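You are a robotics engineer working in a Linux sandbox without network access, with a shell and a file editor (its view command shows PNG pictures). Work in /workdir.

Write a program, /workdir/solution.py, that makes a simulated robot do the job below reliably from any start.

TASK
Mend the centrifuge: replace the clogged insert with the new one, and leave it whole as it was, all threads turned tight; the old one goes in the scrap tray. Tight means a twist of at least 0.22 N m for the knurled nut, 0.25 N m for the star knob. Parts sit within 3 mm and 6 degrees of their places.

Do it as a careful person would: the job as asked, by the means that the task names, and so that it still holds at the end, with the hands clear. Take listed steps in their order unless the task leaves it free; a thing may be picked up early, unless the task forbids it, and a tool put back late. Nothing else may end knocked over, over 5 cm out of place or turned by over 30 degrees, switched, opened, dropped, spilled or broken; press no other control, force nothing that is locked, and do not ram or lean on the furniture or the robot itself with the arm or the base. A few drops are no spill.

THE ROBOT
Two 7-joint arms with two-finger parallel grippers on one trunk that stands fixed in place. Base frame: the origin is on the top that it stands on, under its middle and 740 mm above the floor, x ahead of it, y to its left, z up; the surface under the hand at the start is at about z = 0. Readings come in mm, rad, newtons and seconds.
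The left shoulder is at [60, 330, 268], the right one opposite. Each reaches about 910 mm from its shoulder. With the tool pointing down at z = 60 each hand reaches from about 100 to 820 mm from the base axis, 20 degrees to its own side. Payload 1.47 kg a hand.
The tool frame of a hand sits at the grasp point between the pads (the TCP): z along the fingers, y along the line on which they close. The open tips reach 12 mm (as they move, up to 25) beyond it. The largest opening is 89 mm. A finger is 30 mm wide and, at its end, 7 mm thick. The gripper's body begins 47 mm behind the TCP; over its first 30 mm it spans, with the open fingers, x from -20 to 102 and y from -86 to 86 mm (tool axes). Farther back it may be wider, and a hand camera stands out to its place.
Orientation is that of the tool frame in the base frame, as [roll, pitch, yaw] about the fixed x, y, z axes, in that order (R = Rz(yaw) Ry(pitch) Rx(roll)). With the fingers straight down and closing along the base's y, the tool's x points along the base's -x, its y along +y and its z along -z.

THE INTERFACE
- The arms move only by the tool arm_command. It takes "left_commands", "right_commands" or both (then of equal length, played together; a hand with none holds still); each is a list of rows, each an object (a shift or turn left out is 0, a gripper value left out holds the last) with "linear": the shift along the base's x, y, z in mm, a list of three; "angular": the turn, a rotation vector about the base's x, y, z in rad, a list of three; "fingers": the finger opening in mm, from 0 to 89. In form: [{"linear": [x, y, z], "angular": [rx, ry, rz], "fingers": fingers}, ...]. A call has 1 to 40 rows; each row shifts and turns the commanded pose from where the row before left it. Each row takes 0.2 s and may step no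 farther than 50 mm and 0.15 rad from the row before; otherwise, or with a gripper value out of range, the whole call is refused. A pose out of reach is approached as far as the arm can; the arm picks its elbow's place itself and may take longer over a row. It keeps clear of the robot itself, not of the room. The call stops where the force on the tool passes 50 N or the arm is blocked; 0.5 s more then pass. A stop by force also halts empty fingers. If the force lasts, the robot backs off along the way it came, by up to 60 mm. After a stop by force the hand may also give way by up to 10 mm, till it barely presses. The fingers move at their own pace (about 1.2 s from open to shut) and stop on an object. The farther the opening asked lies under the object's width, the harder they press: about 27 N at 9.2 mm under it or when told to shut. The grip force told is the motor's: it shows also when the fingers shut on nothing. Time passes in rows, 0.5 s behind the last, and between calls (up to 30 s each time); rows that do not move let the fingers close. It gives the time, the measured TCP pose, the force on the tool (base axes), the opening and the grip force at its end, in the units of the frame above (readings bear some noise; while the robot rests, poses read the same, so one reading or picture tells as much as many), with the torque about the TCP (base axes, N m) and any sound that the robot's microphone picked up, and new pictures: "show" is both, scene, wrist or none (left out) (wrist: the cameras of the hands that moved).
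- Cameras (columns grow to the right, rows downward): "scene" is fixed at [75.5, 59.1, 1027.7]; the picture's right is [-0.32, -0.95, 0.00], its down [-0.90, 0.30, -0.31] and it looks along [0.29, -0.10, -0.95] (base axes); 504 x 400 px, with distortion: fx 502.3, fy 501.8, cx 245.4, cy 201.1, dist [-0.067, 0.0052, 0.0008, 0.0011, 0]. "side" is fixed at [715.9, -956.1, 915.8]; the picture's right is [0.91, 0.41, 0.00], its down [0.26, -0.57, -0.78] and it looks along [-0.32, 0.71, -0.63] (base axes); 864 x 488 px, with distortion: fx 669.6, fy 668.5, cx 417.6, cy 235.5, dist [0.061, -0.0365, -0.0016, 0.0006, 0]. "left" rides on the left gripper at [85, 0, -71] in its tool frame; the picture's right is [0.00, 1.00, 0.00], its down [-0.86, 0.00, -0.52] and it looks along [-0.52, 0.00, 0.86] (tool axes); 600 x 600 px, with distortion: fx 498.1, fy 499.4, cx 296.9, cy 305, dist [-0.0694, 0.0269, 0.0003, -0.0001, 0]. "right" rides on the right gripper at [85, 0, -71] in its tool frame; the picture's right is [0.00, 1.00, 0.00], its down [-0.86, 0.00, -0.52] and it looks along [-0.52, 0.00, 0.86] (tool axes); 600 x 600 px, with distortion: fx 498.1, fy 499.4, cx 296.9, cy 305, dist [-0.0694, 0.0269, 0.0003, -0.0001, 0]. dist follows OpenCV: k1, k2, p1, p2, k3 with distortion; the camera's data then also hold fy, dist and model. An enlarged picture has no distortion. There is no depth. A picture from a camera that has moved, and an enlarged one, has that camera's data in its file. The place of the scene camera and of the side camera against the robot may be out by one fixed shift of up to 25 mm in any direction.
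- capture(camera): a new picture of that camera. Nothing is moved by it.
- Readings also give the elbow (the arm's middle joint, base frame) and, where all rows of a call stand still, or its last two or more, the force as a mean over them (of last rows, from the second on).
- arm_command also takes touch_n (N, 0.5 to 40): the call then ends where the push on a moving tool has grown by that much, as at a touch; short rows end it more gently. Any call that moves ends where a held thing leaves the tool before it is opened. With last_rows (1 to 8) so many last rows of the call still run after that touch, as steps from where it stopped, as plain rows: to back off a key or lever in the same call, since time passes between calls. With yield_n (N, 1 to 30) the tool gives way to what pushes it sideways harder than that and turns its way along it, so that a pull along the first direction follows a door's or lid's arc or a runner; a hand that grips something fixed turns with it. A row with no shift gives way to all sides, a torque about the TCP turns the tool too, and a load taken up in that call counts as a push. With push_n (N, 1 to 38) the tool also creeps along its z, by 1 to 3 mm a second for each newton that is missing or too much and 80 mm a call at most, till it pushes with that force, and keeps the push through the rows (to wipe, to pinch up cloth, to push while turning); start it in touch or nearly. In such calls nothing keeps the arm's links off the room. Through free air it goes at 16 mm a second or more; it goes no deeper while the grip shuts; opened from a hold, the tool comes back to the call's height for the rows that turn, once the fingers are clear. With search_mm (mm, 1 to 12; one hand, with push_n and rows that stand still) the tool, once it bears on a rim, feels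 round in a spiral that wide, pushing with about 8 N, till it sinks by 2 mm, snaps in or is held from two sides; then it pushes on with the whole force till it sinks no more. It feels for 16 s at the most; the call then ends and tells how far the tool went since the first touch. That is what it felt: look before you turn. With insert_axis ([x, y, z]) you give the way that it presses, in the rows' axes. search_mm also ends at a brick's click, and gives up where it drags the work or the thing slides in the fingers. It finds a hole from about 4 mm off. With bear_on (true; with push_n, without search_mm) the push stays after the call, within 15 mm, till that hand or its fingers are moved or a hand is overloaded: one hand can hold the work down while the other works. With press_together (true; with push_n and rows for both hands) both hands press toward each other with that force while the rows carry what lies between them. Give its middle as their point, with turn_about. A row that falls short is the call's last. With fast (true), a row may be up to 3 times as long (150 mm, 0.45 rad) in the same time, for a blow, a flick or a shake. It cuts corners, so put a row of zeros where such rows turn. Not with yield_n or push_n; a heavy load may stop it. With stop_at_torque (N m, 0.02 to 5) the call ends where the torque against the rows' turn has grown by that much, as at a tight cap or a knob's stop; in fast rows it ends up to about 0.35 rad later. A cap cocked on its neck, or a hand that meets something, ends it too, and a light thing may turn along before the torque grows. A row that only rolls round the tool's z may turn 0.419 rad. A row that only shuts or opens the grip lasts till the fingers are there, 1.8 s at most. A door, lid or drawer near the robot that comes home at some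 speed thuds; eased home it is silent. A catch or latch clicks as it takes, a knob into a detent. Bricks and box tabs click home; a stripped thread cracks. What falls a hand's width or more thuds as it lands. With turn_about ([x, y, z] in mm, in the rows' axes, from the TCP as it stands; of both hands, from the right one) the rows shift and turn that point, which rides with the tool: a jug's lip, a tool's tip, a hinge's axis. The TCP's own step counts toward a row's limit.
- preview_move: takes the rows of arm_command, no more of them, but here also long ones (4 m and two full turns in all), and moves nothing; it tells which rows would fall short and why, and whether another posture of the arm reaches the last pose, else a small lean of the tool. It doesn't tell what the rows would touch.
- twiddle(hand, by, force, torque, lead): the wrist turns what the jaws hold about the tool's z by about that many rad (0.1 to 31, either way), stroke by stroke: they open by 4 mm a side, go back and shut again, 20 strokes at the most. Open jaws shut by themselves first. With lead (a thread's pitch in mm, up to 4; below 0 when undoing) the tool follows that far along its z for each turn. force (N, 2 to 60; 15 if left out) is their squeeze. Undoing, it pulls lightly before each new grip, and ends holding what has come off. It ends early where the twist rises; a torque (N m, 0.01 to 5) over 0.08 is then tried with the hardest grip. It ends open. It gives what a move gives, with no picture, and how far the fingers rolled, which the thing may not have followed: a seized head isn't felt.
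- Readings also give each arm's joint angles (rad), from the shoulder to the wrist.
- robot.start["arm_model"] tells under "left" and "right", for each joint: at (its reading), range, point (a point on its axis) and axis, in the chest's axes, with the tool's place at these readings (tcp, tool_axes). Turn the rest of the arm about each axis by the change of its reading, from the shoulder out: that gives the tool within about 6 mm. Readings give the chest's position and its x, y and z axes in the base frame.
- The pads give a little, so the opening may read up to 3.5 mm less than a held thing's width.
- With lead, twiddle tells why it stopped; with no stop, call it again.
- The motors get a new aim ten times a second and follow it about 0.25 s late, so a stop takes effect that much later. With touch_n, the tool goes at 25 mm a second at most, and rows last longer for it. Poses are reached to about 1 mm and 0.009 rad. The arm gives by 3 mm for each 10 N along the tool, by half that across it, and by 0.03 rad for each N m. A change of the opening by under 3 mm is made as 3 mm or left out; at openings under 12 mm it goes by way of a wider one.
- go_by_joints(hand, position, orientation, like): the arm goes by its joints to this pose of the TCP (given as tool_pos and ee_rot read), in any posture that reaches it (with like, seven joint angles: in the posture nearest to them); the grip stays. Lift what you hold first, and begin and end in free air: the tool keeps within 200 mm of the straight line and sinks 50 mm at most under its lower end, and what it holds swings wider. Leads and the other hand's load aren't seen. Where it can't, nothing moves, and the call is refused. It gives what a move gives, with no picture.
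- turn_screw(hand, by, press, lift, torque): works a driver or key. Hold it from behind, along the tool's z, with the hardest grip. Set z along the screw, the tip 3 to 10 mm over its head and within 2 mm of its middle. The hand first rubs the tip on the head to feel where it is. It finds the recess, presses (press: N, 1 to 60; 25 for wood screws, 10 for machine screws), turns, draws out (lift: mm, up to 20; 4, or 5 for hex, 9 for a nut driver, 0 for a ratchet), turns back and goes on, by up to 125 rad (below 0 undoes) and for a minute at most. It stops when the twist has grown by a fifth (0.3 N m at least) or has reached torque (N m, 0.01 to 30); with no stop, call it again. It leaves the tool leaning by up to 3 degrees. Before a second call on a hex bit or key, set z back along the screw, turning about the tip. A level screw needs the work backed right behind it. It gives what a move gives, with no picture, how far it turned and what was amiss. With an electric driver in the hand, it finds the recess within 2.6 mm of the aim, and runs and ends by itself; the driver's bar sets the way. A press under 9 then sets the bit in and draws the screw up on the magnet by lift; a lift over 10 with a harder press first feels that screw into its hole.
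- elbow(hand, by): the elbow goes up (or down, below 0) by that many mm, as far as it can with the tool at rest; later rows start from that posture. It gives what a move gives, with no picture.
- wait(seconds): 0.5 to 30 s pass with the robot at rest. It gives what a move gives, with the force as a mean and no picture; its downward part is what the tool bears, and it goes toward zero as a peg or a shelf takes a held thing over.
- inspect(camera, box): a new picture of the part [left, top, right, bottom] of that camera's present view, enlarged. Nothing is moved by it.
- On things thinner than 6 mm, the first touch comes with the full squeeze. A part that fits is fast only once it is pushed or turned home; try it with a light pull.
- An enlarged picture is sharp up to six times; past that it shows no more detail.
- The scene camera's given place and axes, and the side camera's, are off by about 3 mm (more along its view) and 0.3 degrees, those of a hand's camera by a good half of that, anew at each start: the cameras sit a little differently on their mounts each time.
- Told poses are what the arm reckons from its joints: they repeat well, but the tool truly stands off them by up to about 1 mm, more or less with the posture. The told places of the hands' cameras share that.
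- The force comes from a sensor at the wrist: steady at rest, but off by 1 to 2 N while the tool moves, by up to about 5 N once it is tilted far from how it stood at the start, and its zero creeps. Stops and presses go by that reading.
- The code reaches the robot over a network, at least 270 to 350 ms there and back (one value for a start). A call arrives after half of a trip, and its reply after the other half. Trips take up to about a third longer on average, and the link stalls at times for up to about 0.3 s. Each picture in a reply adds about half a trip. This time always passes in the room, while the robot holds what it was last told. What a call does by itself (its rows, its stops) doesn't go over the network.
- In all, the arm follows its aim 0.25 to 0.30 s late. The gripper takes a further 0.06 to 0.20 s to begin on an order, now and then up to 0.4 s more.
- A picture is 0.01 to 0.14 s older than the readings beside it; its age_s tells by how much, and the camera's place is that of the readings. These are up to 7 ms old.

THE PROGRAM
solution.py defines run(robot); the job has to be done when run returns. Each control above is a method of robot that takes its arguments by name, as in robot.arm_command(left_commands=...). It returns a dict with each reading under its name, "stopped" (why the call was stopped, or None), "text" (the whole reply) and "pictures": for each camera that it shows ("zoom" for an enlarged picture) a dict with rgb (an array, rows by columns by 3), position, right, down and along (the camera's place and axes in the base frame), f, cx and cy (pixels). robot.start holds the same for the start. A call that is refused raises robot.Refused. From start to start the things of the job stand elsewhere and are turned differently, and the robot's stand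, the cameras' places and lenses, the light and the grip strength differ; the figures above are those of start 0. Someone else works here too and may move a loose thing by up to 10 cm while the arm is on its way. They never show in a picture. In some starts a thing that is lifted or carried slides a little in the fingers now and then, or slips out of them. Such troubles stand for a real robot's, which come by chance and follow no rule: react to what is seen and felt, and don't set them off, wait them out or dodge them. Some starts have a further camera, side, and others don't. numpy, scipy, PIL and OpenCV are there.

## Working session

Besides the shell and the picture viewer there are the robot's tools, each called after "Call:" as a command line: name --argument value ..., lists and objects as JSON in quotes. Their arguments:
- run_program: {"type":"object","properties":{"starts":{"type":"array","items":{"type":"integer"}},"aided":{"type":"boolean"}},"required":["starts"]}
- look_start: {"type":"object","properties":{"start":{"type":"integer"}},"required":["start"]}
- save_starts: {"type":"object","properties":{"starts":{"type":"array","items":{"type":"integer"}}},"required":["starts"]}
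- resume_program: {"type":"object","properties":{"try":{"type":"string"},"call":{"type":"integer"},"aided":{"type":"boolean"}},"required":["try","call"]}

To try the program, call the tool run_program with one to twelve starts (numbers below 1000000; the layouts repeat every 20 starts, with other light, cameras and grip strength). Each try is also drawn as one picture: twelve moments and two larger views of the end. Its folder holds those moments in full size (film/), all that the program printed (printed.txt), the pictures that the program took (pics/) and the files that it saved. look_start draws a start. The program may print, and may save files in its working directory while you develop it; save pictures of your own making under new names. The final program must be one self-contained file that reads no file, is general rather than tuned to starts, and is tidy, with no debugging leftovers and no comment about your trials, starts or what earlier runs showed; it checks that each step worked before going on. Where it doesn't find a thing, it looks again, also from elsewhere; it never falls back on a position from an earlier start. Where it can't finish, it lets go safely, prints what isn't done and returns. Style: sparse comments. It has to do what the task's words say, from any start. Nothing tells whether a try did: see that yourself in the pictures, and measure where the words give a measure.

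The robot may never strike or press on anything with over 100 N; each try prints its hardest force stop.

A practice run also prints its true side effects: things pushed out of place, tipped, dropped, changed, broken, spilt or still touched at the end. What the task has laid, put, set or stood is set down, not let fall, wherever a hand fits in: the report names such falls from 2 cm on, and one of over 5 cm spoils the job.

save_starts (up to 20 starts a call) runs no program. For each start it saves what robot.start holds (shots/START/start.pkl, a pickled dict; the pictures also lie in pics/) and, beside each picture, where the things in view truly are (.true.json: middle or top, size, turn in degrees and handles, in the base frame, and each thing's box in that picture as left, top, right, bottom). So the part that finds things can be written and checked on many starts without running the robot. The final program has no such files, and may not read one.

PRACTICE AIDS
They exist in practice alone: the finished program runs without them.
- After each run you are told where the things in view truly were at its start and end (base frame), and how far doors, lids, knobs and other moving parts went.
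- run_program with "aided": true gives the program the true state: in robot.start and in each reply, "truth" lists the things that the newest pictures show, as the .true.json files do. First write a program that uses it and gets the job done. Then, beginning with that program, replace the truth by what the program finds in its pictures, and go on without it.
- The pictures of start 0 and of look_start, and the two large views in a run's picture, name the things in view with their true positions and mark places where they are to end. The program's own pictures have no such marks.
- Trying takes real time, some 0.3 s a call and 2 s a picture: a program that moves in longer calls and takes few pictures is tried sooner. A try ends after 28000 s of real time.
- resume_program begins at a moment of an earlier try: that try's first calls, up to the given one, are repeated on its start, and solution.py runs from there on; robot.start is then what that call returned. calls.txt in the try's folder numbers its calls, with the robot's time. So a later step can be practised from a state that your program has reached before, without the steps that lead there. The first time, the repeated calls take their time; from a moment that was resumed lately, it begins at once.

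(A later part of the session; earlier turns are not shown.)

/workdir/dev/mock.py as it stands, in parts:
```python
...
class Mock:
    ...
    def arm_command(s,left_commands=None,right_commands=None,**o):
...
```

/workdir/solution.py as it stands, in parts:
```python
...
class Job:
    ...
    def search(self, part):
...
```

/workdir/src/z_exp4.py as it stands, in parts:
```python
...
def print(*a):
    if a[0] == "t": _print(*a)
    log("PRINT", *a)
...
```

View /workdir/dev/ends_037.png

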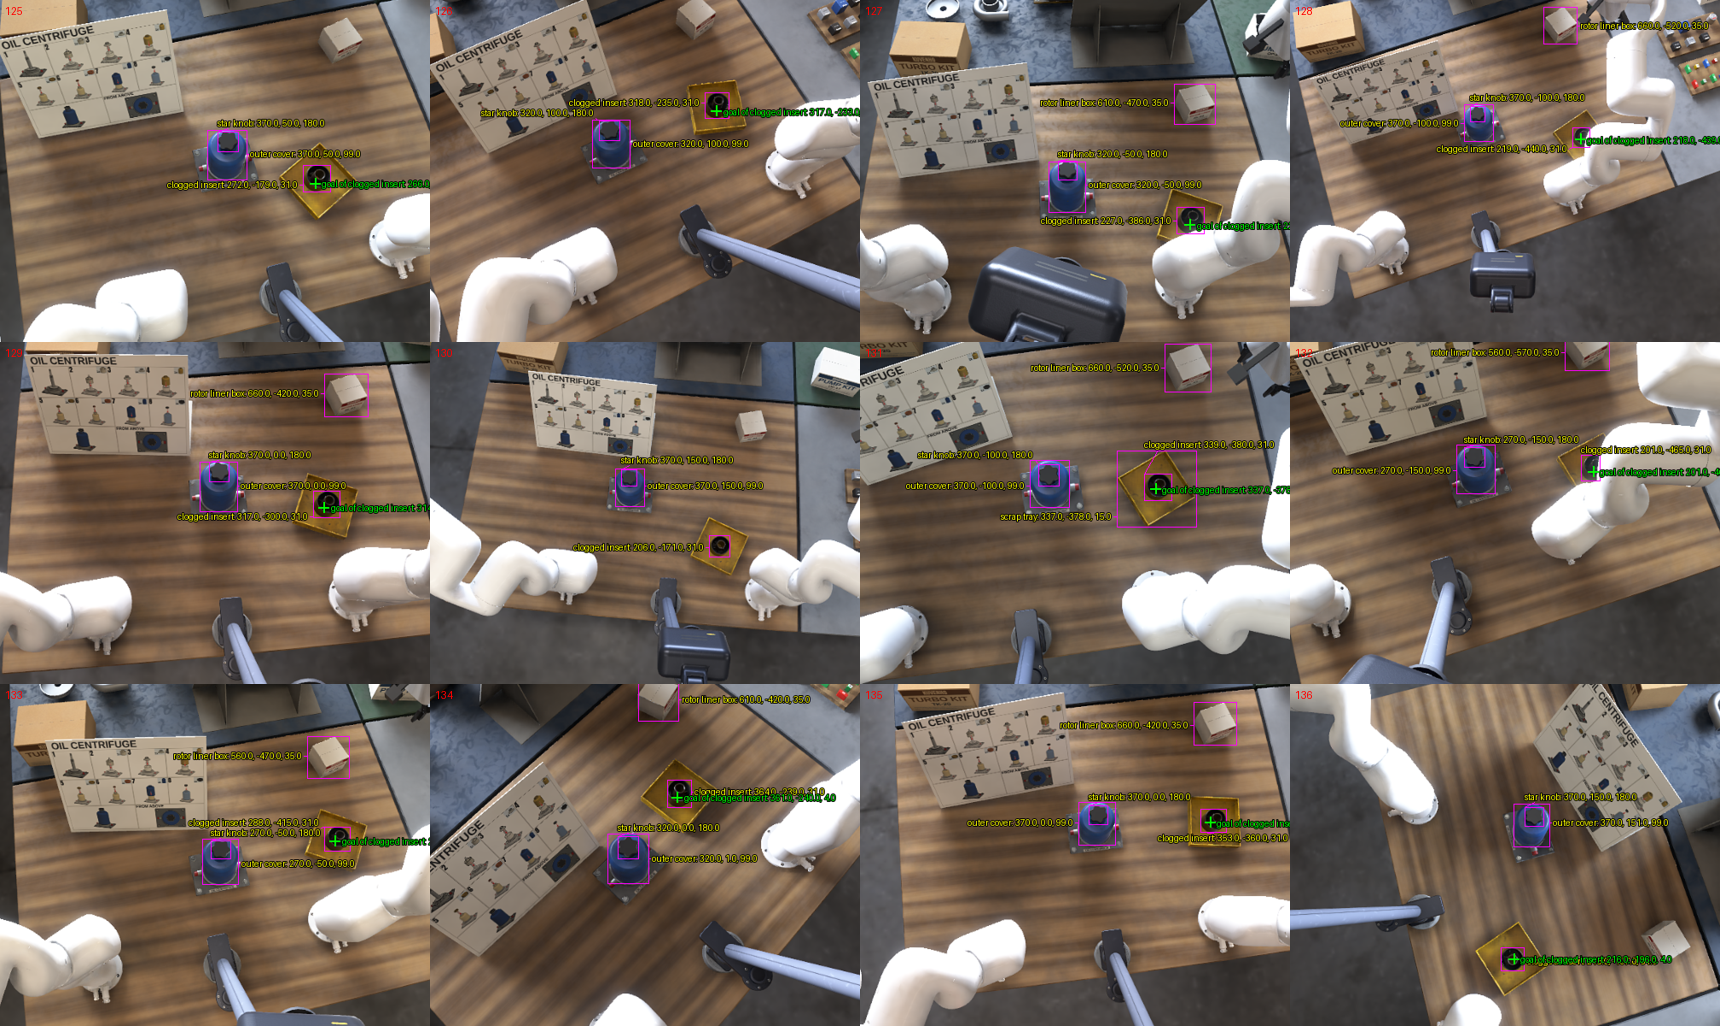

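View /workdir/runs/037_start125/film.png

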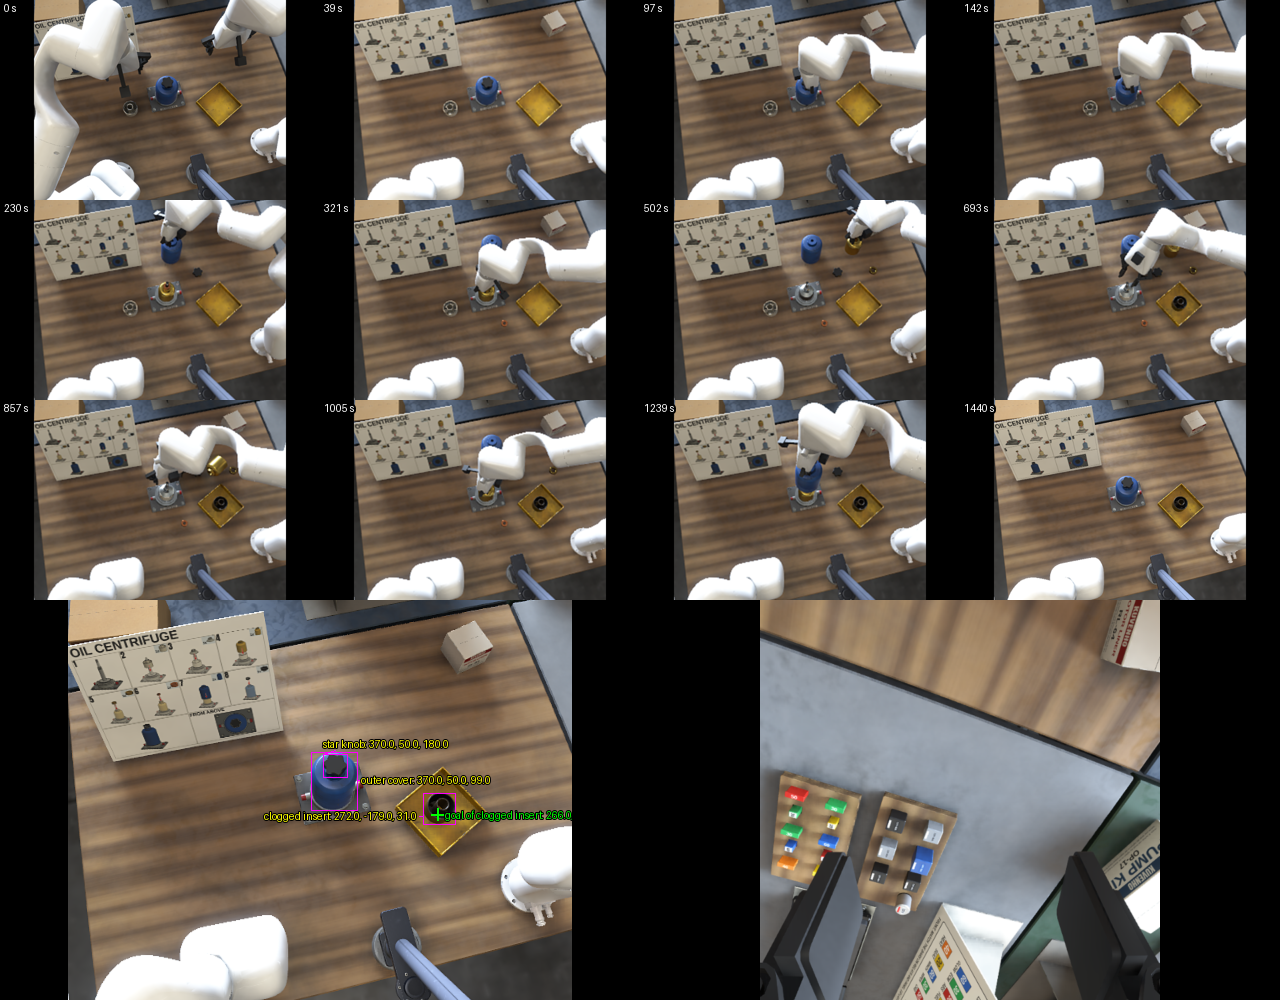

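```bash
cd /workdir; diff <(head -1798 runs/036_start116/solution.py) solution.py && diff runs/037_start125/solution.py solution.py && echo "same code"; python3 - <<'E'
import re
for s in range(113,125):
    cur=None; out={}
    for l in open(f"runs/036_start{s}/log.txt"):
        m=re.search(r"> screw_down (.*)",l)
        if m: cur=m.group(1).strip(); out[cur]=[]
        if cur and "roll<screw_down" in l:
            w=float(re.search(r" w ([\d.]+) ([\d.]+)",l).group(2))
            if w>8: out[cur].append(float(re.search(r"Tz (-?[\d.]+)",l).group(1)))
    print(s,{k:v[-3:] for k,v in out.items()})
E
cat runs/037_start1*/printed.txt | sort | uniq -c
```

```text
same code
113 {'knurled nut': [-0.18, -0.32, 0.21], 'star knob': [-0.28, -0.47, 0.97]}
114 {'knurled nut': [-0.23, -0.09, 0.32], 'star knob': [-0.11, -0.32, 1.0]}
115 {'knurled nut': [-0.18, -0.12, 0.23], 'star knob': [-0.24, -0.25, 0.5]}
116 {'knurled nut': [-0.03, -0.24, 0.4], 'star knob': [-0.12, -0.09, 0.86]}
117 {'knurled nut': [-0.17, -0.25, 0.41], 'star knob': [-0.06, -0.11, 0.91]}
118 {'knurled nut': [-0.15, -0.09, 0.24], 'star knob': [-0.31, -0.03, 0.8]}
119 {'knurled nut': [-0.23, -0.24, 0.36], 'star knob': [-0.07, -0.06, 0.77]}
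120 {'knurled nut': [-0.23, -0.25, 0.08], 'star knob': [-0.3, -0.32, 0.74]}
121 {'knurled nut': [-0.18, -0.23, 0.33], 'star knob': [-0.21, -0.32, 0.5]}
122 {'knurled nut': [-0.26, -0.29, 0.38], 'star knob': [-0.3, -0.46, 0.86]}
123 {'knurled nut': [-0.27, -0.14, 0.22], 'star knob': [-0.27, 0.02, 0.56]}
124 {'knurled nut': [-0.22, -0.15, 0.18], 'star knob': [-0.06, -0.15, 0.62]}
     12 The centrifuge is mended.
      1 the knurled nut slipped out of the fingers; looking again
      4 the rotor cover slipped out of the fingers; looking again
      3 the separator cone is not where it was; looking again
```

```bash
cd /workdir; ls dev; grep -ln "torque\|tight" dev/*.py src/z_*.py | head -20; for s in 120 124 116; do echo == $s; awk '/> screw_down knurled nut/{f=1} f&&/> install thrust/{exit} f' runs/036_start$s/log.txt | tail -22 | cut -c1-230; done
```

```text
build.sh
cam.py
cases.pkl
cases2.pkl
cases2.py
cases3.pkl
cases3.py
e1.py
e2.py
e3.py
ed.py
ends_037.png
lib.py
mk.sh
mock.pkl
mock.py
mont.py
nip.py
old
prof.py
puton.py
seg.sh
show.py
state.py
stats.py
t1.py
t10.py
t11.py
t12.py
t13.py
t14.py
t15.py
t16.py
t17.py
t18.py
t19.py
t2.py
t20.py
t21.py
t22.py
t23.py
t24.py
t25.py
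t26.py
t27.py
t28.py
t29.py
t3.py
t30.py
t31.py
t32.py
t33.py
t34.py
t35.py
t36.py
t37.py
t38.py
t4.py
t40.py
t41.py
t42.py
t43.py
t44.py
t45.py
t46.py
t47.py
t48.py
t5.py
t6.py
t7.py
t8.py
t9.py
vt.py
x1.py
dev/e1.py
dev/lib.py
dev/nip.py
src/z_debug.py
src/z_exp2.py
== 120
845 #354   r send<fingers<close_on 1 [370.3, -50.0, 152.5] q7 -149 F [0.3, 0.5, -0.7] Tz 0.0 w 36.4 28.1  
849 #355   r send<roll<screw_down 14 [370.3, -49.7, 151.0] q7 150 F [-0.4, -0.7, -0.2] Tz -0.02 w 36.4 28.4  
851 #356   r send<fingers<release 1 [370.3, -49.7, 151.0] q7 150 F [0.0, 0.2, -0.3] Tz -0.01 w 59.6 0.0  
854 #357   r send<roll<screw_down 14 [370.6, -49.7, 150.9] q7 -149 F [-0.2, 0.2, -0.2] Tz -0.02 w 59.6 0.1  
857 #358   r send<fingers<close_on 1 [370.6, -49.8, 150.8] q7 -149 F [-0.2, 0.5, 0.4] Tz 0.0 w 37.2 27.4  
866 #359   r send<roll<screw_down 38 [370.1, -49.4, 149.6] q7 150 F [1.2, 0.7, -2.2] Tz -0.02 w 37.2 26.8  
869 #360   r send<fingers<release 1 [370.5, -49.3, 150.6] q7 150 F [-0.1, 0.0, -0.4] Tz -0.01 w 60.5 0.2  
872 #361   r send<roll<screw_down 14 [370.4, -49.4, 150.4] q7 -149 F [0.2, 0.2, -0.1] Tz -0.01 w 60.5 0.0  
874 #362   r send<settle<screw_down 2 [371.8, -50.1, 150.6] q7 -149 F [0.1, 0.4, -0.1] Tz -0.01 w 60.5 0.1  
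875 #363   r send<settle<screw_down 2 [370.3, -49.4, 149.5] q7 -149 F [0.2, -0.1, -0.3] Tz -0.01 w 60.5 0.0  
877 #364   r send<fingers<close_on 1 [370.4, -49.7, 149.6] q7 -149 F [0.3, -0.8, 0.1] Tz 0.01 w 36.7 28.2  
880 #365   r send<roll<screw_down 38 [370.4, -50.2, 149.4] q7 -65 F [-0.4, 0.1, -0.1] Tz -0.23 w 36.7 28.1 stopped in row 13 (right hand): the torque grew by the amount asked; the commanded pose is 
882 #366   r send<fingers<release 1 [370.4, -50.1, 149.3] q7 -65 F [-0.2, 0.2, -0.5] Tz -0.01 w 59.6 0.1  
884 #367   r send<roll<screw_down 4 [370.5, -50.1, 149.3] q7 -150 F [0.4, 0.3, -0.2] Tz -0.02 w 59.6 0.0  
886 #368   r send<fingers<close_on 1 [370.3, -49.8, 149.4] q7 -150 F [0.3, 0.3, -0.1] Tz 0.12 w 36.7 26.8  
888 #369   r send<roll<screw_down 40 [370.5, -49.8, 149.4] q7 -149 F [0.2, 0.6, -0.2] Tz -0.25 w 37.2 26.9 stopped in row 2 (right hand): the torque grew by the amount asked; the commanded pose is  
889 #370   r send<fingers<release 1 [370.5, -49.8, 149.3] q7 -150 F [0.3, 0.0, -0.2] Tz -0.02 w 59.9 0.1  
891 #371   r send<fingers<close_on 1 [370.5, -49.8, 149.4] q7 -150 F [-0.1, 0.1, 0.5] Tz 0.03 w 37.2 27.6  
893 #372   r send<roll<screw_down 4 [370.5, -49.9, 149.4] q7 -89 F [0.5, -1.0, 0.1] Tz 0.08 w 36.7 27.4  
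894 #373   r send<fingers<release 1 [370.5, -49.9, 149.3] q7 -89 F [0.4, 0.2, -0.4] Tz -0.02 w 59.9 0.1  
894 #374    sight NUT P([370.38, -49.11, 122.98] y123 l0 s0.59) d [-0.48, 0.7, 0.98]
897 #375   r send<follow<go 4 [370.1, -49.9, 230.2] q7 -91 F [0.0, 0.0, -0.5] Tz -0.02 w 59.9 0.0  
== 124
934 #415   r send<settle<screw_down 2 [370.5, 149.8, 150.5] q7 -135 F [0.1, 0.2, 0.3] Tz -0.04 w 60.4 0.1  
937 #416   r send<fingers<close_on 1 [370.3, 150.2, 150.5] q7 -135 F [-0.8, 1.7, 0.9] Tz -0.02 w 36.8 28.2  
945 #417   r send<roll<screw_down 38 [370.1, 150.4, 149.6] q7 150 F [-1.7, 2.6, 0.7] Tz 0.0 w 36.8 28.1  
946 #418   r send<fingers<release 1 [370.7, 149.7, 150.5] q7 150 F [0.0, -0.2, 0.4] Tz -0.04 w 60.0 0.0  
950 #419   r send<roll<screw_down 14 [370.4, 150.2, 150.7] q7 -135 F [0.1, 0.2, 0.6] Tz -0.04 w 60.0 0.0  
951 #420   r send<settle<screw_down 2 [370.9, 149.1, 149.4] q7 -135 F [0.1, 0.1, 0.1] Tz -0.04 w 60.0 0.0  
953 #421   r send<fingers<close_on 1 [370.4, 150.4, 149.6] q7 -135 F [-0.4, 2.3, 0.6] Tz -0.04 w 36.8 27.7  
956 #422   r send<roll<screw_down 38 [370.6, 148.9, 149.4] q7 -55 F [-1.3, -0.5, 1.9] Tz -0.22 w 36.4 27.5 stopped in row 13 (right hand): the torque grew by the amount asked; the commanded pose is 
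958 #423   r send<fingers<release 1 [370.4, 149.2, 149.2] q7 -56 F [0.2, 0.1, 0.3] Tz -0.04 w 59.5 0.1  
960 #424   r send<roll<screw_down 5 [370.5, 149.2, 148.9] q7 -144 F [0.1, 0.0, 0.5] Tz -0.04 w 59.5 0.1  
961 #425   r send<settle<screw_down 2 [371.1, 149.6, 149.9] q7 -144 F [0.2, 0.0, 0.5] Tz -0.04 w 59.5 0.2  
963 #426   r send<fingers<close_on 1 [370.4, 150.7, 150.0] q7 -144 F [-0.8, 2.6, 0.4] Tz -0.09 w 36.8 28.0  
964 #427   r send<roll<screw_down 40 [370.0, 150.3, 150.0] q7 -139 F [-1.3, 1.7, 0.3] Tz -0.15 w 36.4 28.2 stopped in row 3 (right hand): the torque grew by the amount asked; the commanded pose is  
966 #428   r send<fingers<release 1 [369.9, 150.3, 149.9] q7 -139 F [0.1, -0.3, 0.5] Tz -0.04 w 59.5 0.1  
967 #429   r send<roll<screw_down 1 [370.1, 149.8, 150.0] q7 -149 F [0.2, 0.0, 0.3] Tz -0.03 w 59.5 0.1  
968 #430   r send<settle<screw_down 2 [371.0, 150.8, 149.9] q7 -149 F [0.3, -0.1, 0.6] Tz -0.03 w 59.5 0.0  
969 #431   r send<settle<screw_down 2 [370.7, 149.1, 149.7] q7 -149 F [0.1, 0.0, 0.5] Tz -0.04 w 59.5 0.1  
971 #432   r send<fingers<close_on 1 [369.9, 150.0, 150.0] q7 -149 F [-1.1, 2.9, 0.6] Tz -0.04 w 37.2 28.2  
972 #433   r send<roll<screw_down 4 [371.5, 149.5, 149.7] q7 -93 F [0.5, 3.1, 0.1] Tz 0.18 w 37.2 27.4  
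974 #434   r send<fingers<release 1 [370.8, 148.9, 149.6] q7 -93 F [-0.1, 0.0, 0.4] Tz -0.03 w 60.0 0.0  
974 #435    sight NUT P([369.52, 150.19, 123.41] y101 l0 s0.61) d [-1.34, 0.45, 1.41]
976 #436   r send<follow<go 4 [370.9, 149.3, 229.9] q7 -95 F [0.1, -0.2, 0.2] Tz -0.04 w 60.0 0.0  
== 116
973 #456   r send<fingers<release 1 [370.3, 151.2, 151.6] q7 150 F [-0.1, -0.2, 0.5] Tz 0.01 w 59.7 0.0  
977 #457   r send<roll<screw_down 14 [369.3, 150.8, 152.0] q7 -134 F [-0.3, -0.3, 0.4] Tz 0.01 w 59.7 0.0  
978 #458   r send<settle<screw_down 2 [371.1, 150.4, 149.9] q7 -134 F [0.0, 0.0, 0.6] Tz 0.01 w 59.7 0.0  
979 #459   r send<settle<screw_down 2 [369.9, 150.6, 150.9] q7 -133 F [-0.1, -0.3, 0.7] Tz 0.02 w 59.7 0.1  
981 #460   r send<fingers<close_on 1 [370.2, 150.1, 151.0] q7 -134 F [0.0, -2.7, 1.2] Tz 0.03 w 36.9 26.6  
989 #461   r send<roll<screw_down 38 [369.7, 150.1, 149.7] q7 150 F [-0.3, -3.2, 0.7] Tz 0.05 w 36.9 26.9  
991 #462   r send<fingers<release 1 [369.3, 150.8, 150.8] q7 150 F [-0.2, -0.4, 0.5] Tz 0.01 w 59.7 0.1  
995 #463   r send<roll<screw_down 14 [369.7, 150.6, 151.1] q7 -134 F [-0.3, -0.4, 0.6] Tz 0.01 w 59.7 0.0  
996 #464   r send<settle<screw_down 2 [369.6, 150.8, 149.0] q7 -134 F [-0.1, -0.2, 0.5] Tz 0.02 w 59.7 0.1  
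997 #465   r send<fingers<close_on 1 [369.8, 150.0, 149.4] q7 -134 F [-0.6, -3.1, 1.4] Tz 0.02 w 37.2 26.6  
1001 #466   r send<roll<screw_down 38 [369.1, 151.1, 149.0] q7 -55 F [0.1, 1.7, 0.4] Tz -0.03 w 36.9 27.1 stopped in row 12 (right hand): the torque grew by the amount asked; the commanded pose is 
1002 #467   r send<fingers<release 1 [369.9, 150.0, 148.9] q7 -55 F [-0.1, -0.3, 0.7] Tz 0.02 w 60.0 0.1  
1004 #468   r send<roll<screw_down 5 [369.8, 150.0, 148.9] q7 -145 F [-0.1, -0.6, 0.5] Tz 0.02 w 60.0 0.1  
1006 #469   r send<fingers<close_on 1 [369.7, 150.2, 148.9] q7 -145 F [-0.1, -0.6, 0.8] Tz 0.06 w 37.2 26.2  
1009 #470   r send<roll<screw_down 40 [369.8, 150.1, 148.8] q7 -126 F [-0.2, 0.3, 0.6] Tz -0.24 w 36.5 24.4 stopped in row 7 (right hand): the torque grew by the amount asked; the commanded pose is  
1011 #471   r send<fingers<release 1 [369.8, 150.1, 148.7] q7 -126 F [-0.4, -0.3, 0.5] Tz 0.01 w 59.7 0.0  
1012 #472   r send<roll<screw_down 2 [370.0, 150.1, 149.1] q7 -149 F [0.0, -0.5, 0.4] Tz 0.01 w 59.7 0.0  
1013 #473   r send<fingers<close_on 1 [370.0, 150.3, 149.0] q7 -149 F [-0.4, -0.2, 1.0] Tz 0.03 w 36.5 27.1  
1015 #474   r send<roll<screw_down 4 [369.4, 150.1, 148.7] q7 -92 F [-0.1, -0.8, 0.8] Tz 0.4 w 37.2 27.0  
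1016 #475   r send<fingers<release 1 [369.4, 150.2, 148.7] q7 -91 F [-0.3, -0.4, 0.6] Tz 0.02 w 60.4 0.1  
1016 #476    sight NUT P([369.62, 150.44, 122.3] y139 l0 s0.59) d [-0.34, -0.06, 0.3]
1019 #477   r send<follow<go 4 [369.5, 149.6, 229.8] q7 -92 F [-0.1, -0.5, 0.6] Tz 0.01 w 60.4 0.0  
```

```bash
cd /workdir; cat src/z_exp.py; cat src/z_exp2.py; ls runs | sed 's/_start.*//' | uniq -c
```

```text
_S["cap_t"] = 1500
_dropped = set()
def _drop(self, part):
    hand, table = self.hand, self.table
    rng = _S.setdefault("rng", np.random.default_rng(int(abs(table.axis).sum() * 100)))
    _dropped.add(part)
    relief = table.relief([part]); grasp = hand.grasp
    spot = self.spots(part, [(hand, grasp)], relief)[0]
    mode = int(rng.choice([0, 1, 2, 2]))
    if mode == 1:
        spot = table.tray.place(np.array([75 + rng.uniform(-.2, .8) * part.shape.radius, rng.uniform(-50, 50), 0]) @ spin(90 * rng.integers(4)))
    azs = table.azimuths(hand, spot + 100 * UP, grasp, relief) + [hand.neutral(spot)]
    tilt = grasp.tilt if mode < 2 else (-40.0 if grasp.tilt else rng.choice([-55.0, 55.0]))
    if not self.travel(hand, [(grasp.tcp(spot + 110 * UP, a), a) for a in azs], tilt):
        if not self.travel(hand, [(grasp.tcp(spot + 110 * UP, a), a) for a in azs], grasp.tilt): return
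    part.pose = hand.carried
    hand.load = None
    v = unit(np.r_[rng.normal(size=2), 0]) * 25
    if mode == 0: hand.send([{"linear": (-v).tolist()}] * 2 + [{"linear": (1.8 * v).tolist(), "fingers": grasp.width + 12}] + [{"linear": (1.8 * v).tolist()}] * 2 + [{}] * 3)
    else: hand.fingers(grasp.width + 12); hand.rest()
    log("DROP", part.name, mode)
    raise Mishap("DROP %s %d" % (part.name, mode))
def _tell(what, part):
    t = _S["truth"].get(part.name)
    line = "  %s %.0fs %s est %s lean %.0f true %s" % (what, _S["t"], part.name, _r(part.pose.place(part.shape.height / 2 * UP), 0), part.pose.lean, t and (t["centre"], t["tilt"]))
    log("TELL", line)
    if what != "found" or part.pose.lean > 5 or not t or t["tilt"] > 5: print(line)
_sd, _po, _se = Job.set_down, Job.put_on, Job.search
def _set_down(self, hand, spots, relief):
    if hand.load not in _dropped and hand is self.hand: _drop(self, hand.load)
    part = hand.load
    _sd(self, hand, spots, relief); _tell("put", part)
def _put_on(self, part):
    if part not in _dropped: _drop(self, part)
    return _po(self, part)
def _search(self, part):
    _se(self, part); _tell("found", part)
Job.set_down, Job.put_on, Job.search = _set_down, _put_on, _search
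def _exp(self):
    self.stow(self.helper); self.persist(self.survey); self.plan()
    for verb, step, part in self.steps[:8]:
        try:
            self.persist(step, part)
            if part.shape is NUT:
                part.pose = Pose(part.pose.place(part.shape.height * UP), part.pose.axes * [1, -1, -1])
                print("  flipping")
                self.persist(lambda p: self.park(p), part)
        except Failure as e:
            print("FAILED", part.name, e); log("FAILED", part.name, e)
            if self.hand.load: self.hand.release(89)
            if self.helper.load: self.helper.release(89)
            if self.table.on_spindle(part.pose): return
Job.run = _exp


_S["cap_t"] = 1750
_print = print
def print(*a):
    if a[0] == "t": _print(*a)
    log("PRINT", *a)
def _yaw(self, part):
    self.hand.look(); return _S["truth"].get(part.name, {}).get("yaw")
def _ramp(self, part, step, n, tag):
    hand = self.hand; out = [(hand.read("ft_torque")[2].item(), _yaw(self, part))]
    for i in range(n):
        hand.send([{"angular": [0, 0, np.radians(step)]}, {}]); hand.azimuth += step; hand.aim = spin(step) @ hand.aim
        out.append((hand.read("ft_torque")[2].item(), _yaw(self, part)))
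    log("RAMP", tag, part.name, " ".join("%.2f/%s" % o for o in out))
_un, _roll, _done = Job.unscrew, Hand.roll, set()
def _unscrew(self, part):
    hand = self.hand
    if part not in _done:
        _done.add(part)
        def grip(end):
            hand.release(part.grasp.opening); hand.roll(self.stroke_ends(part)[end] - hand.azimuth)
            hand.settle(part.grasp.tcp(at(self.table.axis, part.pose.foot[2]), 0)); hand.close_on(part, part.pose)
        def roll(h, degrees, *a, **k):
            out = _roll(h, degrees, *a, **k)
            if h.load: log("YAW", part.name, "roll %.0f" % degrees, out, "Tz", h.read("ft_torque")[2], _yaw(self, part))
            return out
        log("YAW", part.name, "built", _yaw(self, part))
        grip(0); _ramp(self, part, 1.5, 7, "undo-built")
        for rep in range(3):
            hand.roll(100, 0.4); part.pose = hand.carried
            Hand.roll = roll
            try: self.screw_down(part)
            finally: Hand.roll = _roll
            hand.release(part.grasp.opening); log("YAW", part.name, "final", _yaw(self, part))
            grip(0); _ramp(self, part, -1.5 if rep < 2 else 1.5, 7, "tighten" if rep < 2 else "undo")
        part.pose = hand.carried; hand.release(part.grasp.opening)
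    _un(self, part)
Job.unscrew = _unscrew
_dropped = set()
def _drop(self, part):
    hand, table = self.hand, self.table
    rng = _S.setdefault("rng", np.random.default_rng(int(abs(table.axis).sum() * 1000)))
    _dropped.add(part)
    v = unit(np.r_[rng.normal(size=2), 0])
    off = rng.uniform(0.2, 1.0) * min(0.5 * part.shape.radius, 13)
    hand.settle(hand.position + at(table.axis + off * v, 205) - hand.carried.foot)
    z = SPINDLE_TIP - part.shape.mouth + rng.uniform(4, 25)
    hand.feel(hand.position[2] + z - hand.carried.foot[2], 3)
    part.pose = hand.carried
    hand.load = None
    hand.fingers(hand.grasp.width + 14); hand.rest()
    log("DROP", part.name, "off %.1f z %.0f" % (off, z))
    raise Mishap("DROP")
def _tell(what, part):
    t = _S["truth"].get(part.name)
    log("TELL", what, part.name, "est", _r(part.pose.place(part.shape.height / 2 * UP), 0), "l%.0f s%.2f" % (part.pose.lean, part.pose.support), "true", t and (t["centre"], t["tilt"]))
_sd, _po, _se, _fs = Job.set_down, Job.put_on, Job.search, Job.find_on_spindle
def _set_down(self, hand, spots, relief):
    if hand.load not in _dropped and hand is self.hand and gap(hand.carried.foot, self.table.axis) < 10: _drop(self, hand.load)
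    part = hand.load
    _sd(self, hand, spots, relief); _tell("put", part)
def _search(self, part):
    _se(self, part); _tell("found", part)
def _find(self, part):
    out = _fs(self, part); _tell("spindle", replace(part, pose=out)); return out
Job.set_down, Job.search, Job.find_on_spindle = _set_down, _search, _find
def _exp(self):
    self.stow(self.helper); self.persist(self.survey); self.plan()
    for verb, step, part in self.steps[:7]:
        try: self.persist(step, part); log("DONE", part.name)
        except Failure as e:
            log("FAILED", part.name, e)
            if self.hand.load: self.hand.release(89)
            if self.helper.load: self.helper.release(89)
            if self.table.on_spindle(part.pose): return
Job.run = _exp
      1 002
      1 003
      1 004
      1 005
      1 006
      1 007
      1 008
      1 009
      1 010
     10 011
      4 012
      8 013
      2 014
      4 015
     12 016
      1 017
      1 018
     12 019
      8 020
      3 021
     12 022
     12 023
     12 024
     12 025
     12 026
     12 027
     12 028
     12 029
     12 030
      1 031
      1 032
      1 033
      1 034
      1 035
     12 036
     12 037
```

```bash
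cd /workdir; cat dev/nip.py; grep -l "RAMP" runs/*/log.txt | head -30; for f in $(grep -l "RAMP" runs/*/log.txt | tail -12 | head -3); do echo == $f; grep "RAMP\|YAW" $f | grep nut | cut -c1-200; done
```

```text
import sys,re,glob
for f in sorted(sum([glob.glob('/workdir/runs/%s*/log.txt'%a) for a in sys.argv[1:]],[])):
    L=open(f).read().split('\n'); out=[]
    for i,l in enumerate(L):
        if re.search(r'roll<screw_down 4 ',l) and 'close_on' in L[i-1]:
            q=lambda l:int(re.search(r'q7 (\S+)',l).group(1)); T=lambda l:float(re.search(r'Tz (\S+)',l).group(1))
            stops=[T(x) for x in L[max(i-16,0):i] if 'the torque' in x]
            out.append('turn %3d Tz %5.2f w %s stops %-16s'%(q(l)-q(L[i-1]),T(l),' '.join(re.search(r' w (\S+) (\S+)',l).groups()),stops[-2:]))
    print(f.split('/')[-2],' | '.join(out))
runs/024_start0/log.txt
runs/024_start1/log.txt
runs/024_start10/log.txt
runs/024_start14/log.txt
runs/024_start18/log.txt
runs/024_start2/log.txt
runs/024_start4/log.txt
runs/024_start5/log.txt
runs/024_start6/log.txt
runs/024_start7/log.txt
runs/024_start8/log.txt
runs/024_start9/log.txt
== runs/024_start0/log.txt
892 #526 YAW knurled nut built -90.0
911 #544 RAMP undo-built knurled nut -0.04/-90.0 -0.17/-89.0 -0.17/-87.0 -0.15/-86.0 0.06/-84.0 -0.09/-83.0 0.03/-81.0 0.01/-80.0
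924 #551 YAW knurled nut roll -300 False Tz -0.21 -90.0
933 #557 YAW knurled nut roll -300 False Tz -0.16 -95.0
940 #562 YAW knurled nut roll -60 True Tz 0.36 -100.0
942 #564 YAW knurled nut final -100.0
961 #582 RAMP tighten knurled nut 0.05/-100.0 0.16/-100.0 0.21/-100.0 0.35/-100.0 0.41/-101.0 0.29/-101.0 0.24/-101.0 0.28/-101.0
974 #589 YAW knurled nut roll -300 False Tz -0.26 -91.0
982 #595 YAW knurled nut roll -300 False Tz -0.33 -97.0
990 #601 YAW knurled nut roll -60 True Tz 0.38 -100.0
992 #603 YAW knurled nut final -100.0
1014 #623 RAMP tighten knurled nut 0.02/-100.0 0.20/-100.0 0.32/-100.0 0.36/-100.0 0.42/-100.0 0.27/-100.0 0.34/-100.0 0.22/-101.0
1026 #630 YAW knurled nut roll -300 False Tz -0.12 -85.0
1035 #636 YAW knurled nut roll -300 False Tz -0.23 -92.0
1041 #641 YAW knurled nut roll -60 True Tz 0.37 -100.0
1043 #643 YAW knurled nut final -100.0
1062 #661 RAMP undo knurled nut 0.06/-100.0 -0.51/-100.0 -0.38/-100.0 -0.32/-100.0 -0.31/-100.0 -0.26/-99.0 -0.36/-99.0 -0.27/-99.0
== runs/024_start1/log.txt
== runs/024_start10/log.txt
640 #366 YAW knurled nut built -90.0
658 #384 RAMP undo-built knurled nut -0.01/-90.0 -0.11/-89.0 -0.13/-87.0 -0.13/-86.0 -0.10/-84.0 -0.04/-83.0 -0.05/-81.0 0.03/-80.0
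670 #390 YAW knurled nut roll -300 False Tz -0.27 -92.0
680 #397 YAW knurled nut roll -300 False Tz -0.3 -93.0
686 #402 YAW knurled nut roll -60 True Tz 0.07 -100.0
688 #404 YAW knurled nut final -100.0
709 #423 RAMP tighten knurled nut 0.03/-100.0 0.19/-100.0 0.07/-100.0 0.13/-100.0 0.27/-100.0 0.34/-100.0 0.36/-100.0 0.36/-100.0
722 #430 YAW knurled nut roll -300 False Tz -0.19 -89.0
731 #436 YAW knurled nut roll -300 False Tz -0.11 -91.0
740 #443 YAW knurled nut roll -60 True Tz 0.11 -100.0
742 #445 YAW knurled nut final -100.0
763 #465 RAMP tighten knurled nut 0.00/-100.0 0.21/-100.0 0.19/-100.0 -0.03/-100.0 0.25/-100.0 0.20/-100.0 0.38/-100.0 0.38/-100.0
777 #473 YAW knurled nut roll -300 False Tz -0.27 -94.0
787 #480 YAW knurled nut roll -300 False Tz -0.2 -93.0
794 #485 YAW knurled nut roll -60 True Tz 0.1 -100.0
796 #487 YAW knurled nut final -100.0
815 #505 RAMP undo knurled nut -0.09/-100.0 -0.26/-100.0 -0.34/-100.0 -0.30/-100.0 -0.21/-100.0 -0.19/-100.0 -0.10/-100.0 -0.10/-100.0
```

```bash
cd /workdir; sed -n 371,375p runs/036_start120/calls.txt; sed -n 432,436p runs/036_start124/calls.txt; cat > solution.py <<'E'
import numpy as np
def run(robot):
    def yaw():
        return [t.get("yaw") for t in robot.capture(camera="right")["truth"] if t["name"] == "knurled nut" and "yaw" in t]
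    print("before", yaw())
    r = robot.arm_command(right_commands=[{"fingers": 0}])
    print("grip", r["right_opening"], r["right_ft_torque"][2], yaw())
    for i in range(14):
        r = robot.arm_command(right_commands=[{"angular": [0, 0, -np.radians(1.5)]}, {}])
        print("tighten", r["right_ft_torque"][2], yaw())
E
```

```text
371 891.1 s arm_command
372 892.8 s arm_command
373 894.5 s arm_command
374 894.9 s capture
375 897.2 s arm_command
432 970.9 s arm_command
433 972.5 s arm_command
434 974.0 s arm_command
435 974.3 s capture
436 976.3 s arm_command
```

Call:
resume_program --try "036_start120" --call 373 --aided true

```text
start 120: the program ran to its end; ended at 926 s after 31 calls; force stops 0; side effects: spin nut is still touched; picture: runs/038_start120/film.png
truly, at the start (base frame, mm): new insert middle [356.0, 94.0, 27.0], turned 122.0 degrees; outer cover middle [370.0, -50.0, 99.0], turned -90.0 degrees; star knob middle [370.0, -50.0, 180.0], turned -90.0 degrees; scrap tray top [283.0, -279.0, 4.0], turned -51.0 degrees; scrap tray middle [283.0, -279.0, 15.0], turned -51.0 degrees; leaflet middle [618.0, 104.0, 133.0], turned -73.0 degrees
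truly, at the end (base frame, mm): new insert middle [370.0, -49.0, 67.0], turned 124.0 degrees; rotor cover middle [370.0, -50.0, 80.0], turned -90.0 degrees; thrust collar middle [200.0, -76.0, 6.0], turned -71.0 degrees; outer cover middle [499.0, -250.0, 71.0], turned -122.0 degrees; knurled nut middle [370.0, -50.0, 128.0], turned 114.0 degrees; star knob middle [175.0, 75.0, 11.0], turned 60.0 degrees; clogged insert middle [285.0, -282.0, 31.0], turned 31.0 degrees; scrap tray top [283.0, -279.0, 4.0], turned -51.0 degrees; scrap tray middle [283.0, -279.0, 15.0], turned -51.0 degrees; leaflet middle [618.0, 104.0, 133.0], turned -73.0 degrees
before [115.0]
grip 36.7 -0.08 [115.0]
tighten 0.18 [115.0]
tighten 0.29 [115.0]
tighten 0.35 [115.0]
tighten 0.43 [115.0]
tighten 0.44 [115.0]
tighten 0.47 [114.0]
tighten 0.47 [114.0]
tighten 0.21 [114.0]
tighten 0.35 [114.0]
tighten 0.28 [114.0]
tighten 0.27 [114.0]
tighten 0.3 [114.0]
tighten 0.28 [114.0]
tighten 0.21 [114.0]
```

Call:
resume_program --try "036_start124" --call 434 --aided true

```text
start 124: the program ran to its end; ended at 1001 s after 31 calls; force stops 0; side effects: spin nut is still touched; picture: runs/039_start124/film.png
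truly, at the start (base frame, mm): new insert middle [411.0, 277.0, 27.0], turned -63.0 degrees; outer cover middle [370.0, 150.0, 99.0], turned -90.0 degrees; star knob middle [370.0, 150.0, 180.0], turned -90.0 degrees; scrap tray top [193.0, -173.0, 4.0], turned -58.0 degrees
truly, at the end (base frame, mm): new insert middle [370.0, 150.0, 67.0], turned 54.0 degrees; rotor cover middle [370.0, 150.0, 80.0], turned 178.0 degrees; thrust collar middle [225.0, 25.0, 6.0], turned -82.0 degrees; outer cover middle [390.0, -165.0, 71.0], turned -120.0 degrees; knurled nut middle [370.0, 150.0, 128.0], turned 95.0 degrees; star knob middle [374.0, -25.0, 11.0], turned -136.0 degrees; clogged insert middle [192.0, -175.0, 31.0], turned -83.0 degrees; scrap tray top [193.0, -173.0, 4.0], turned -58.0 degrees; leaflet middle [611.0, 280.0, 133.0], turned -87.0 degrees; scrap tray middle [193.0, -173.0, 15.0], turned -58.0 degrees
before [96.0]
grip 37.2 0.02 [96.0]
tighten 0.17 [96.0]
tighten 0.02 [96.0]
tighten 0.09 [96.0]
tighten 0.18 [96.0]
tighten 0.27 [96.0]
tighten 0.35 [96.0]
tighten 0.37 [95.0]
tighten 0.43 [95.0]
tighten 0.34 [95.0]
tighten 0.3 [95.0]
tighten 0.31 [95.0]
tighten 0.24 [95.0]
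tighten 0.2 [95.0]
tighten 0.26 [95.0]
```

```bash
cd /workdir; cp dev/old/solution_037.py solution.py; cmp solution.py runs/037_start125/solution.py && echo identical
```

```text
identical
```

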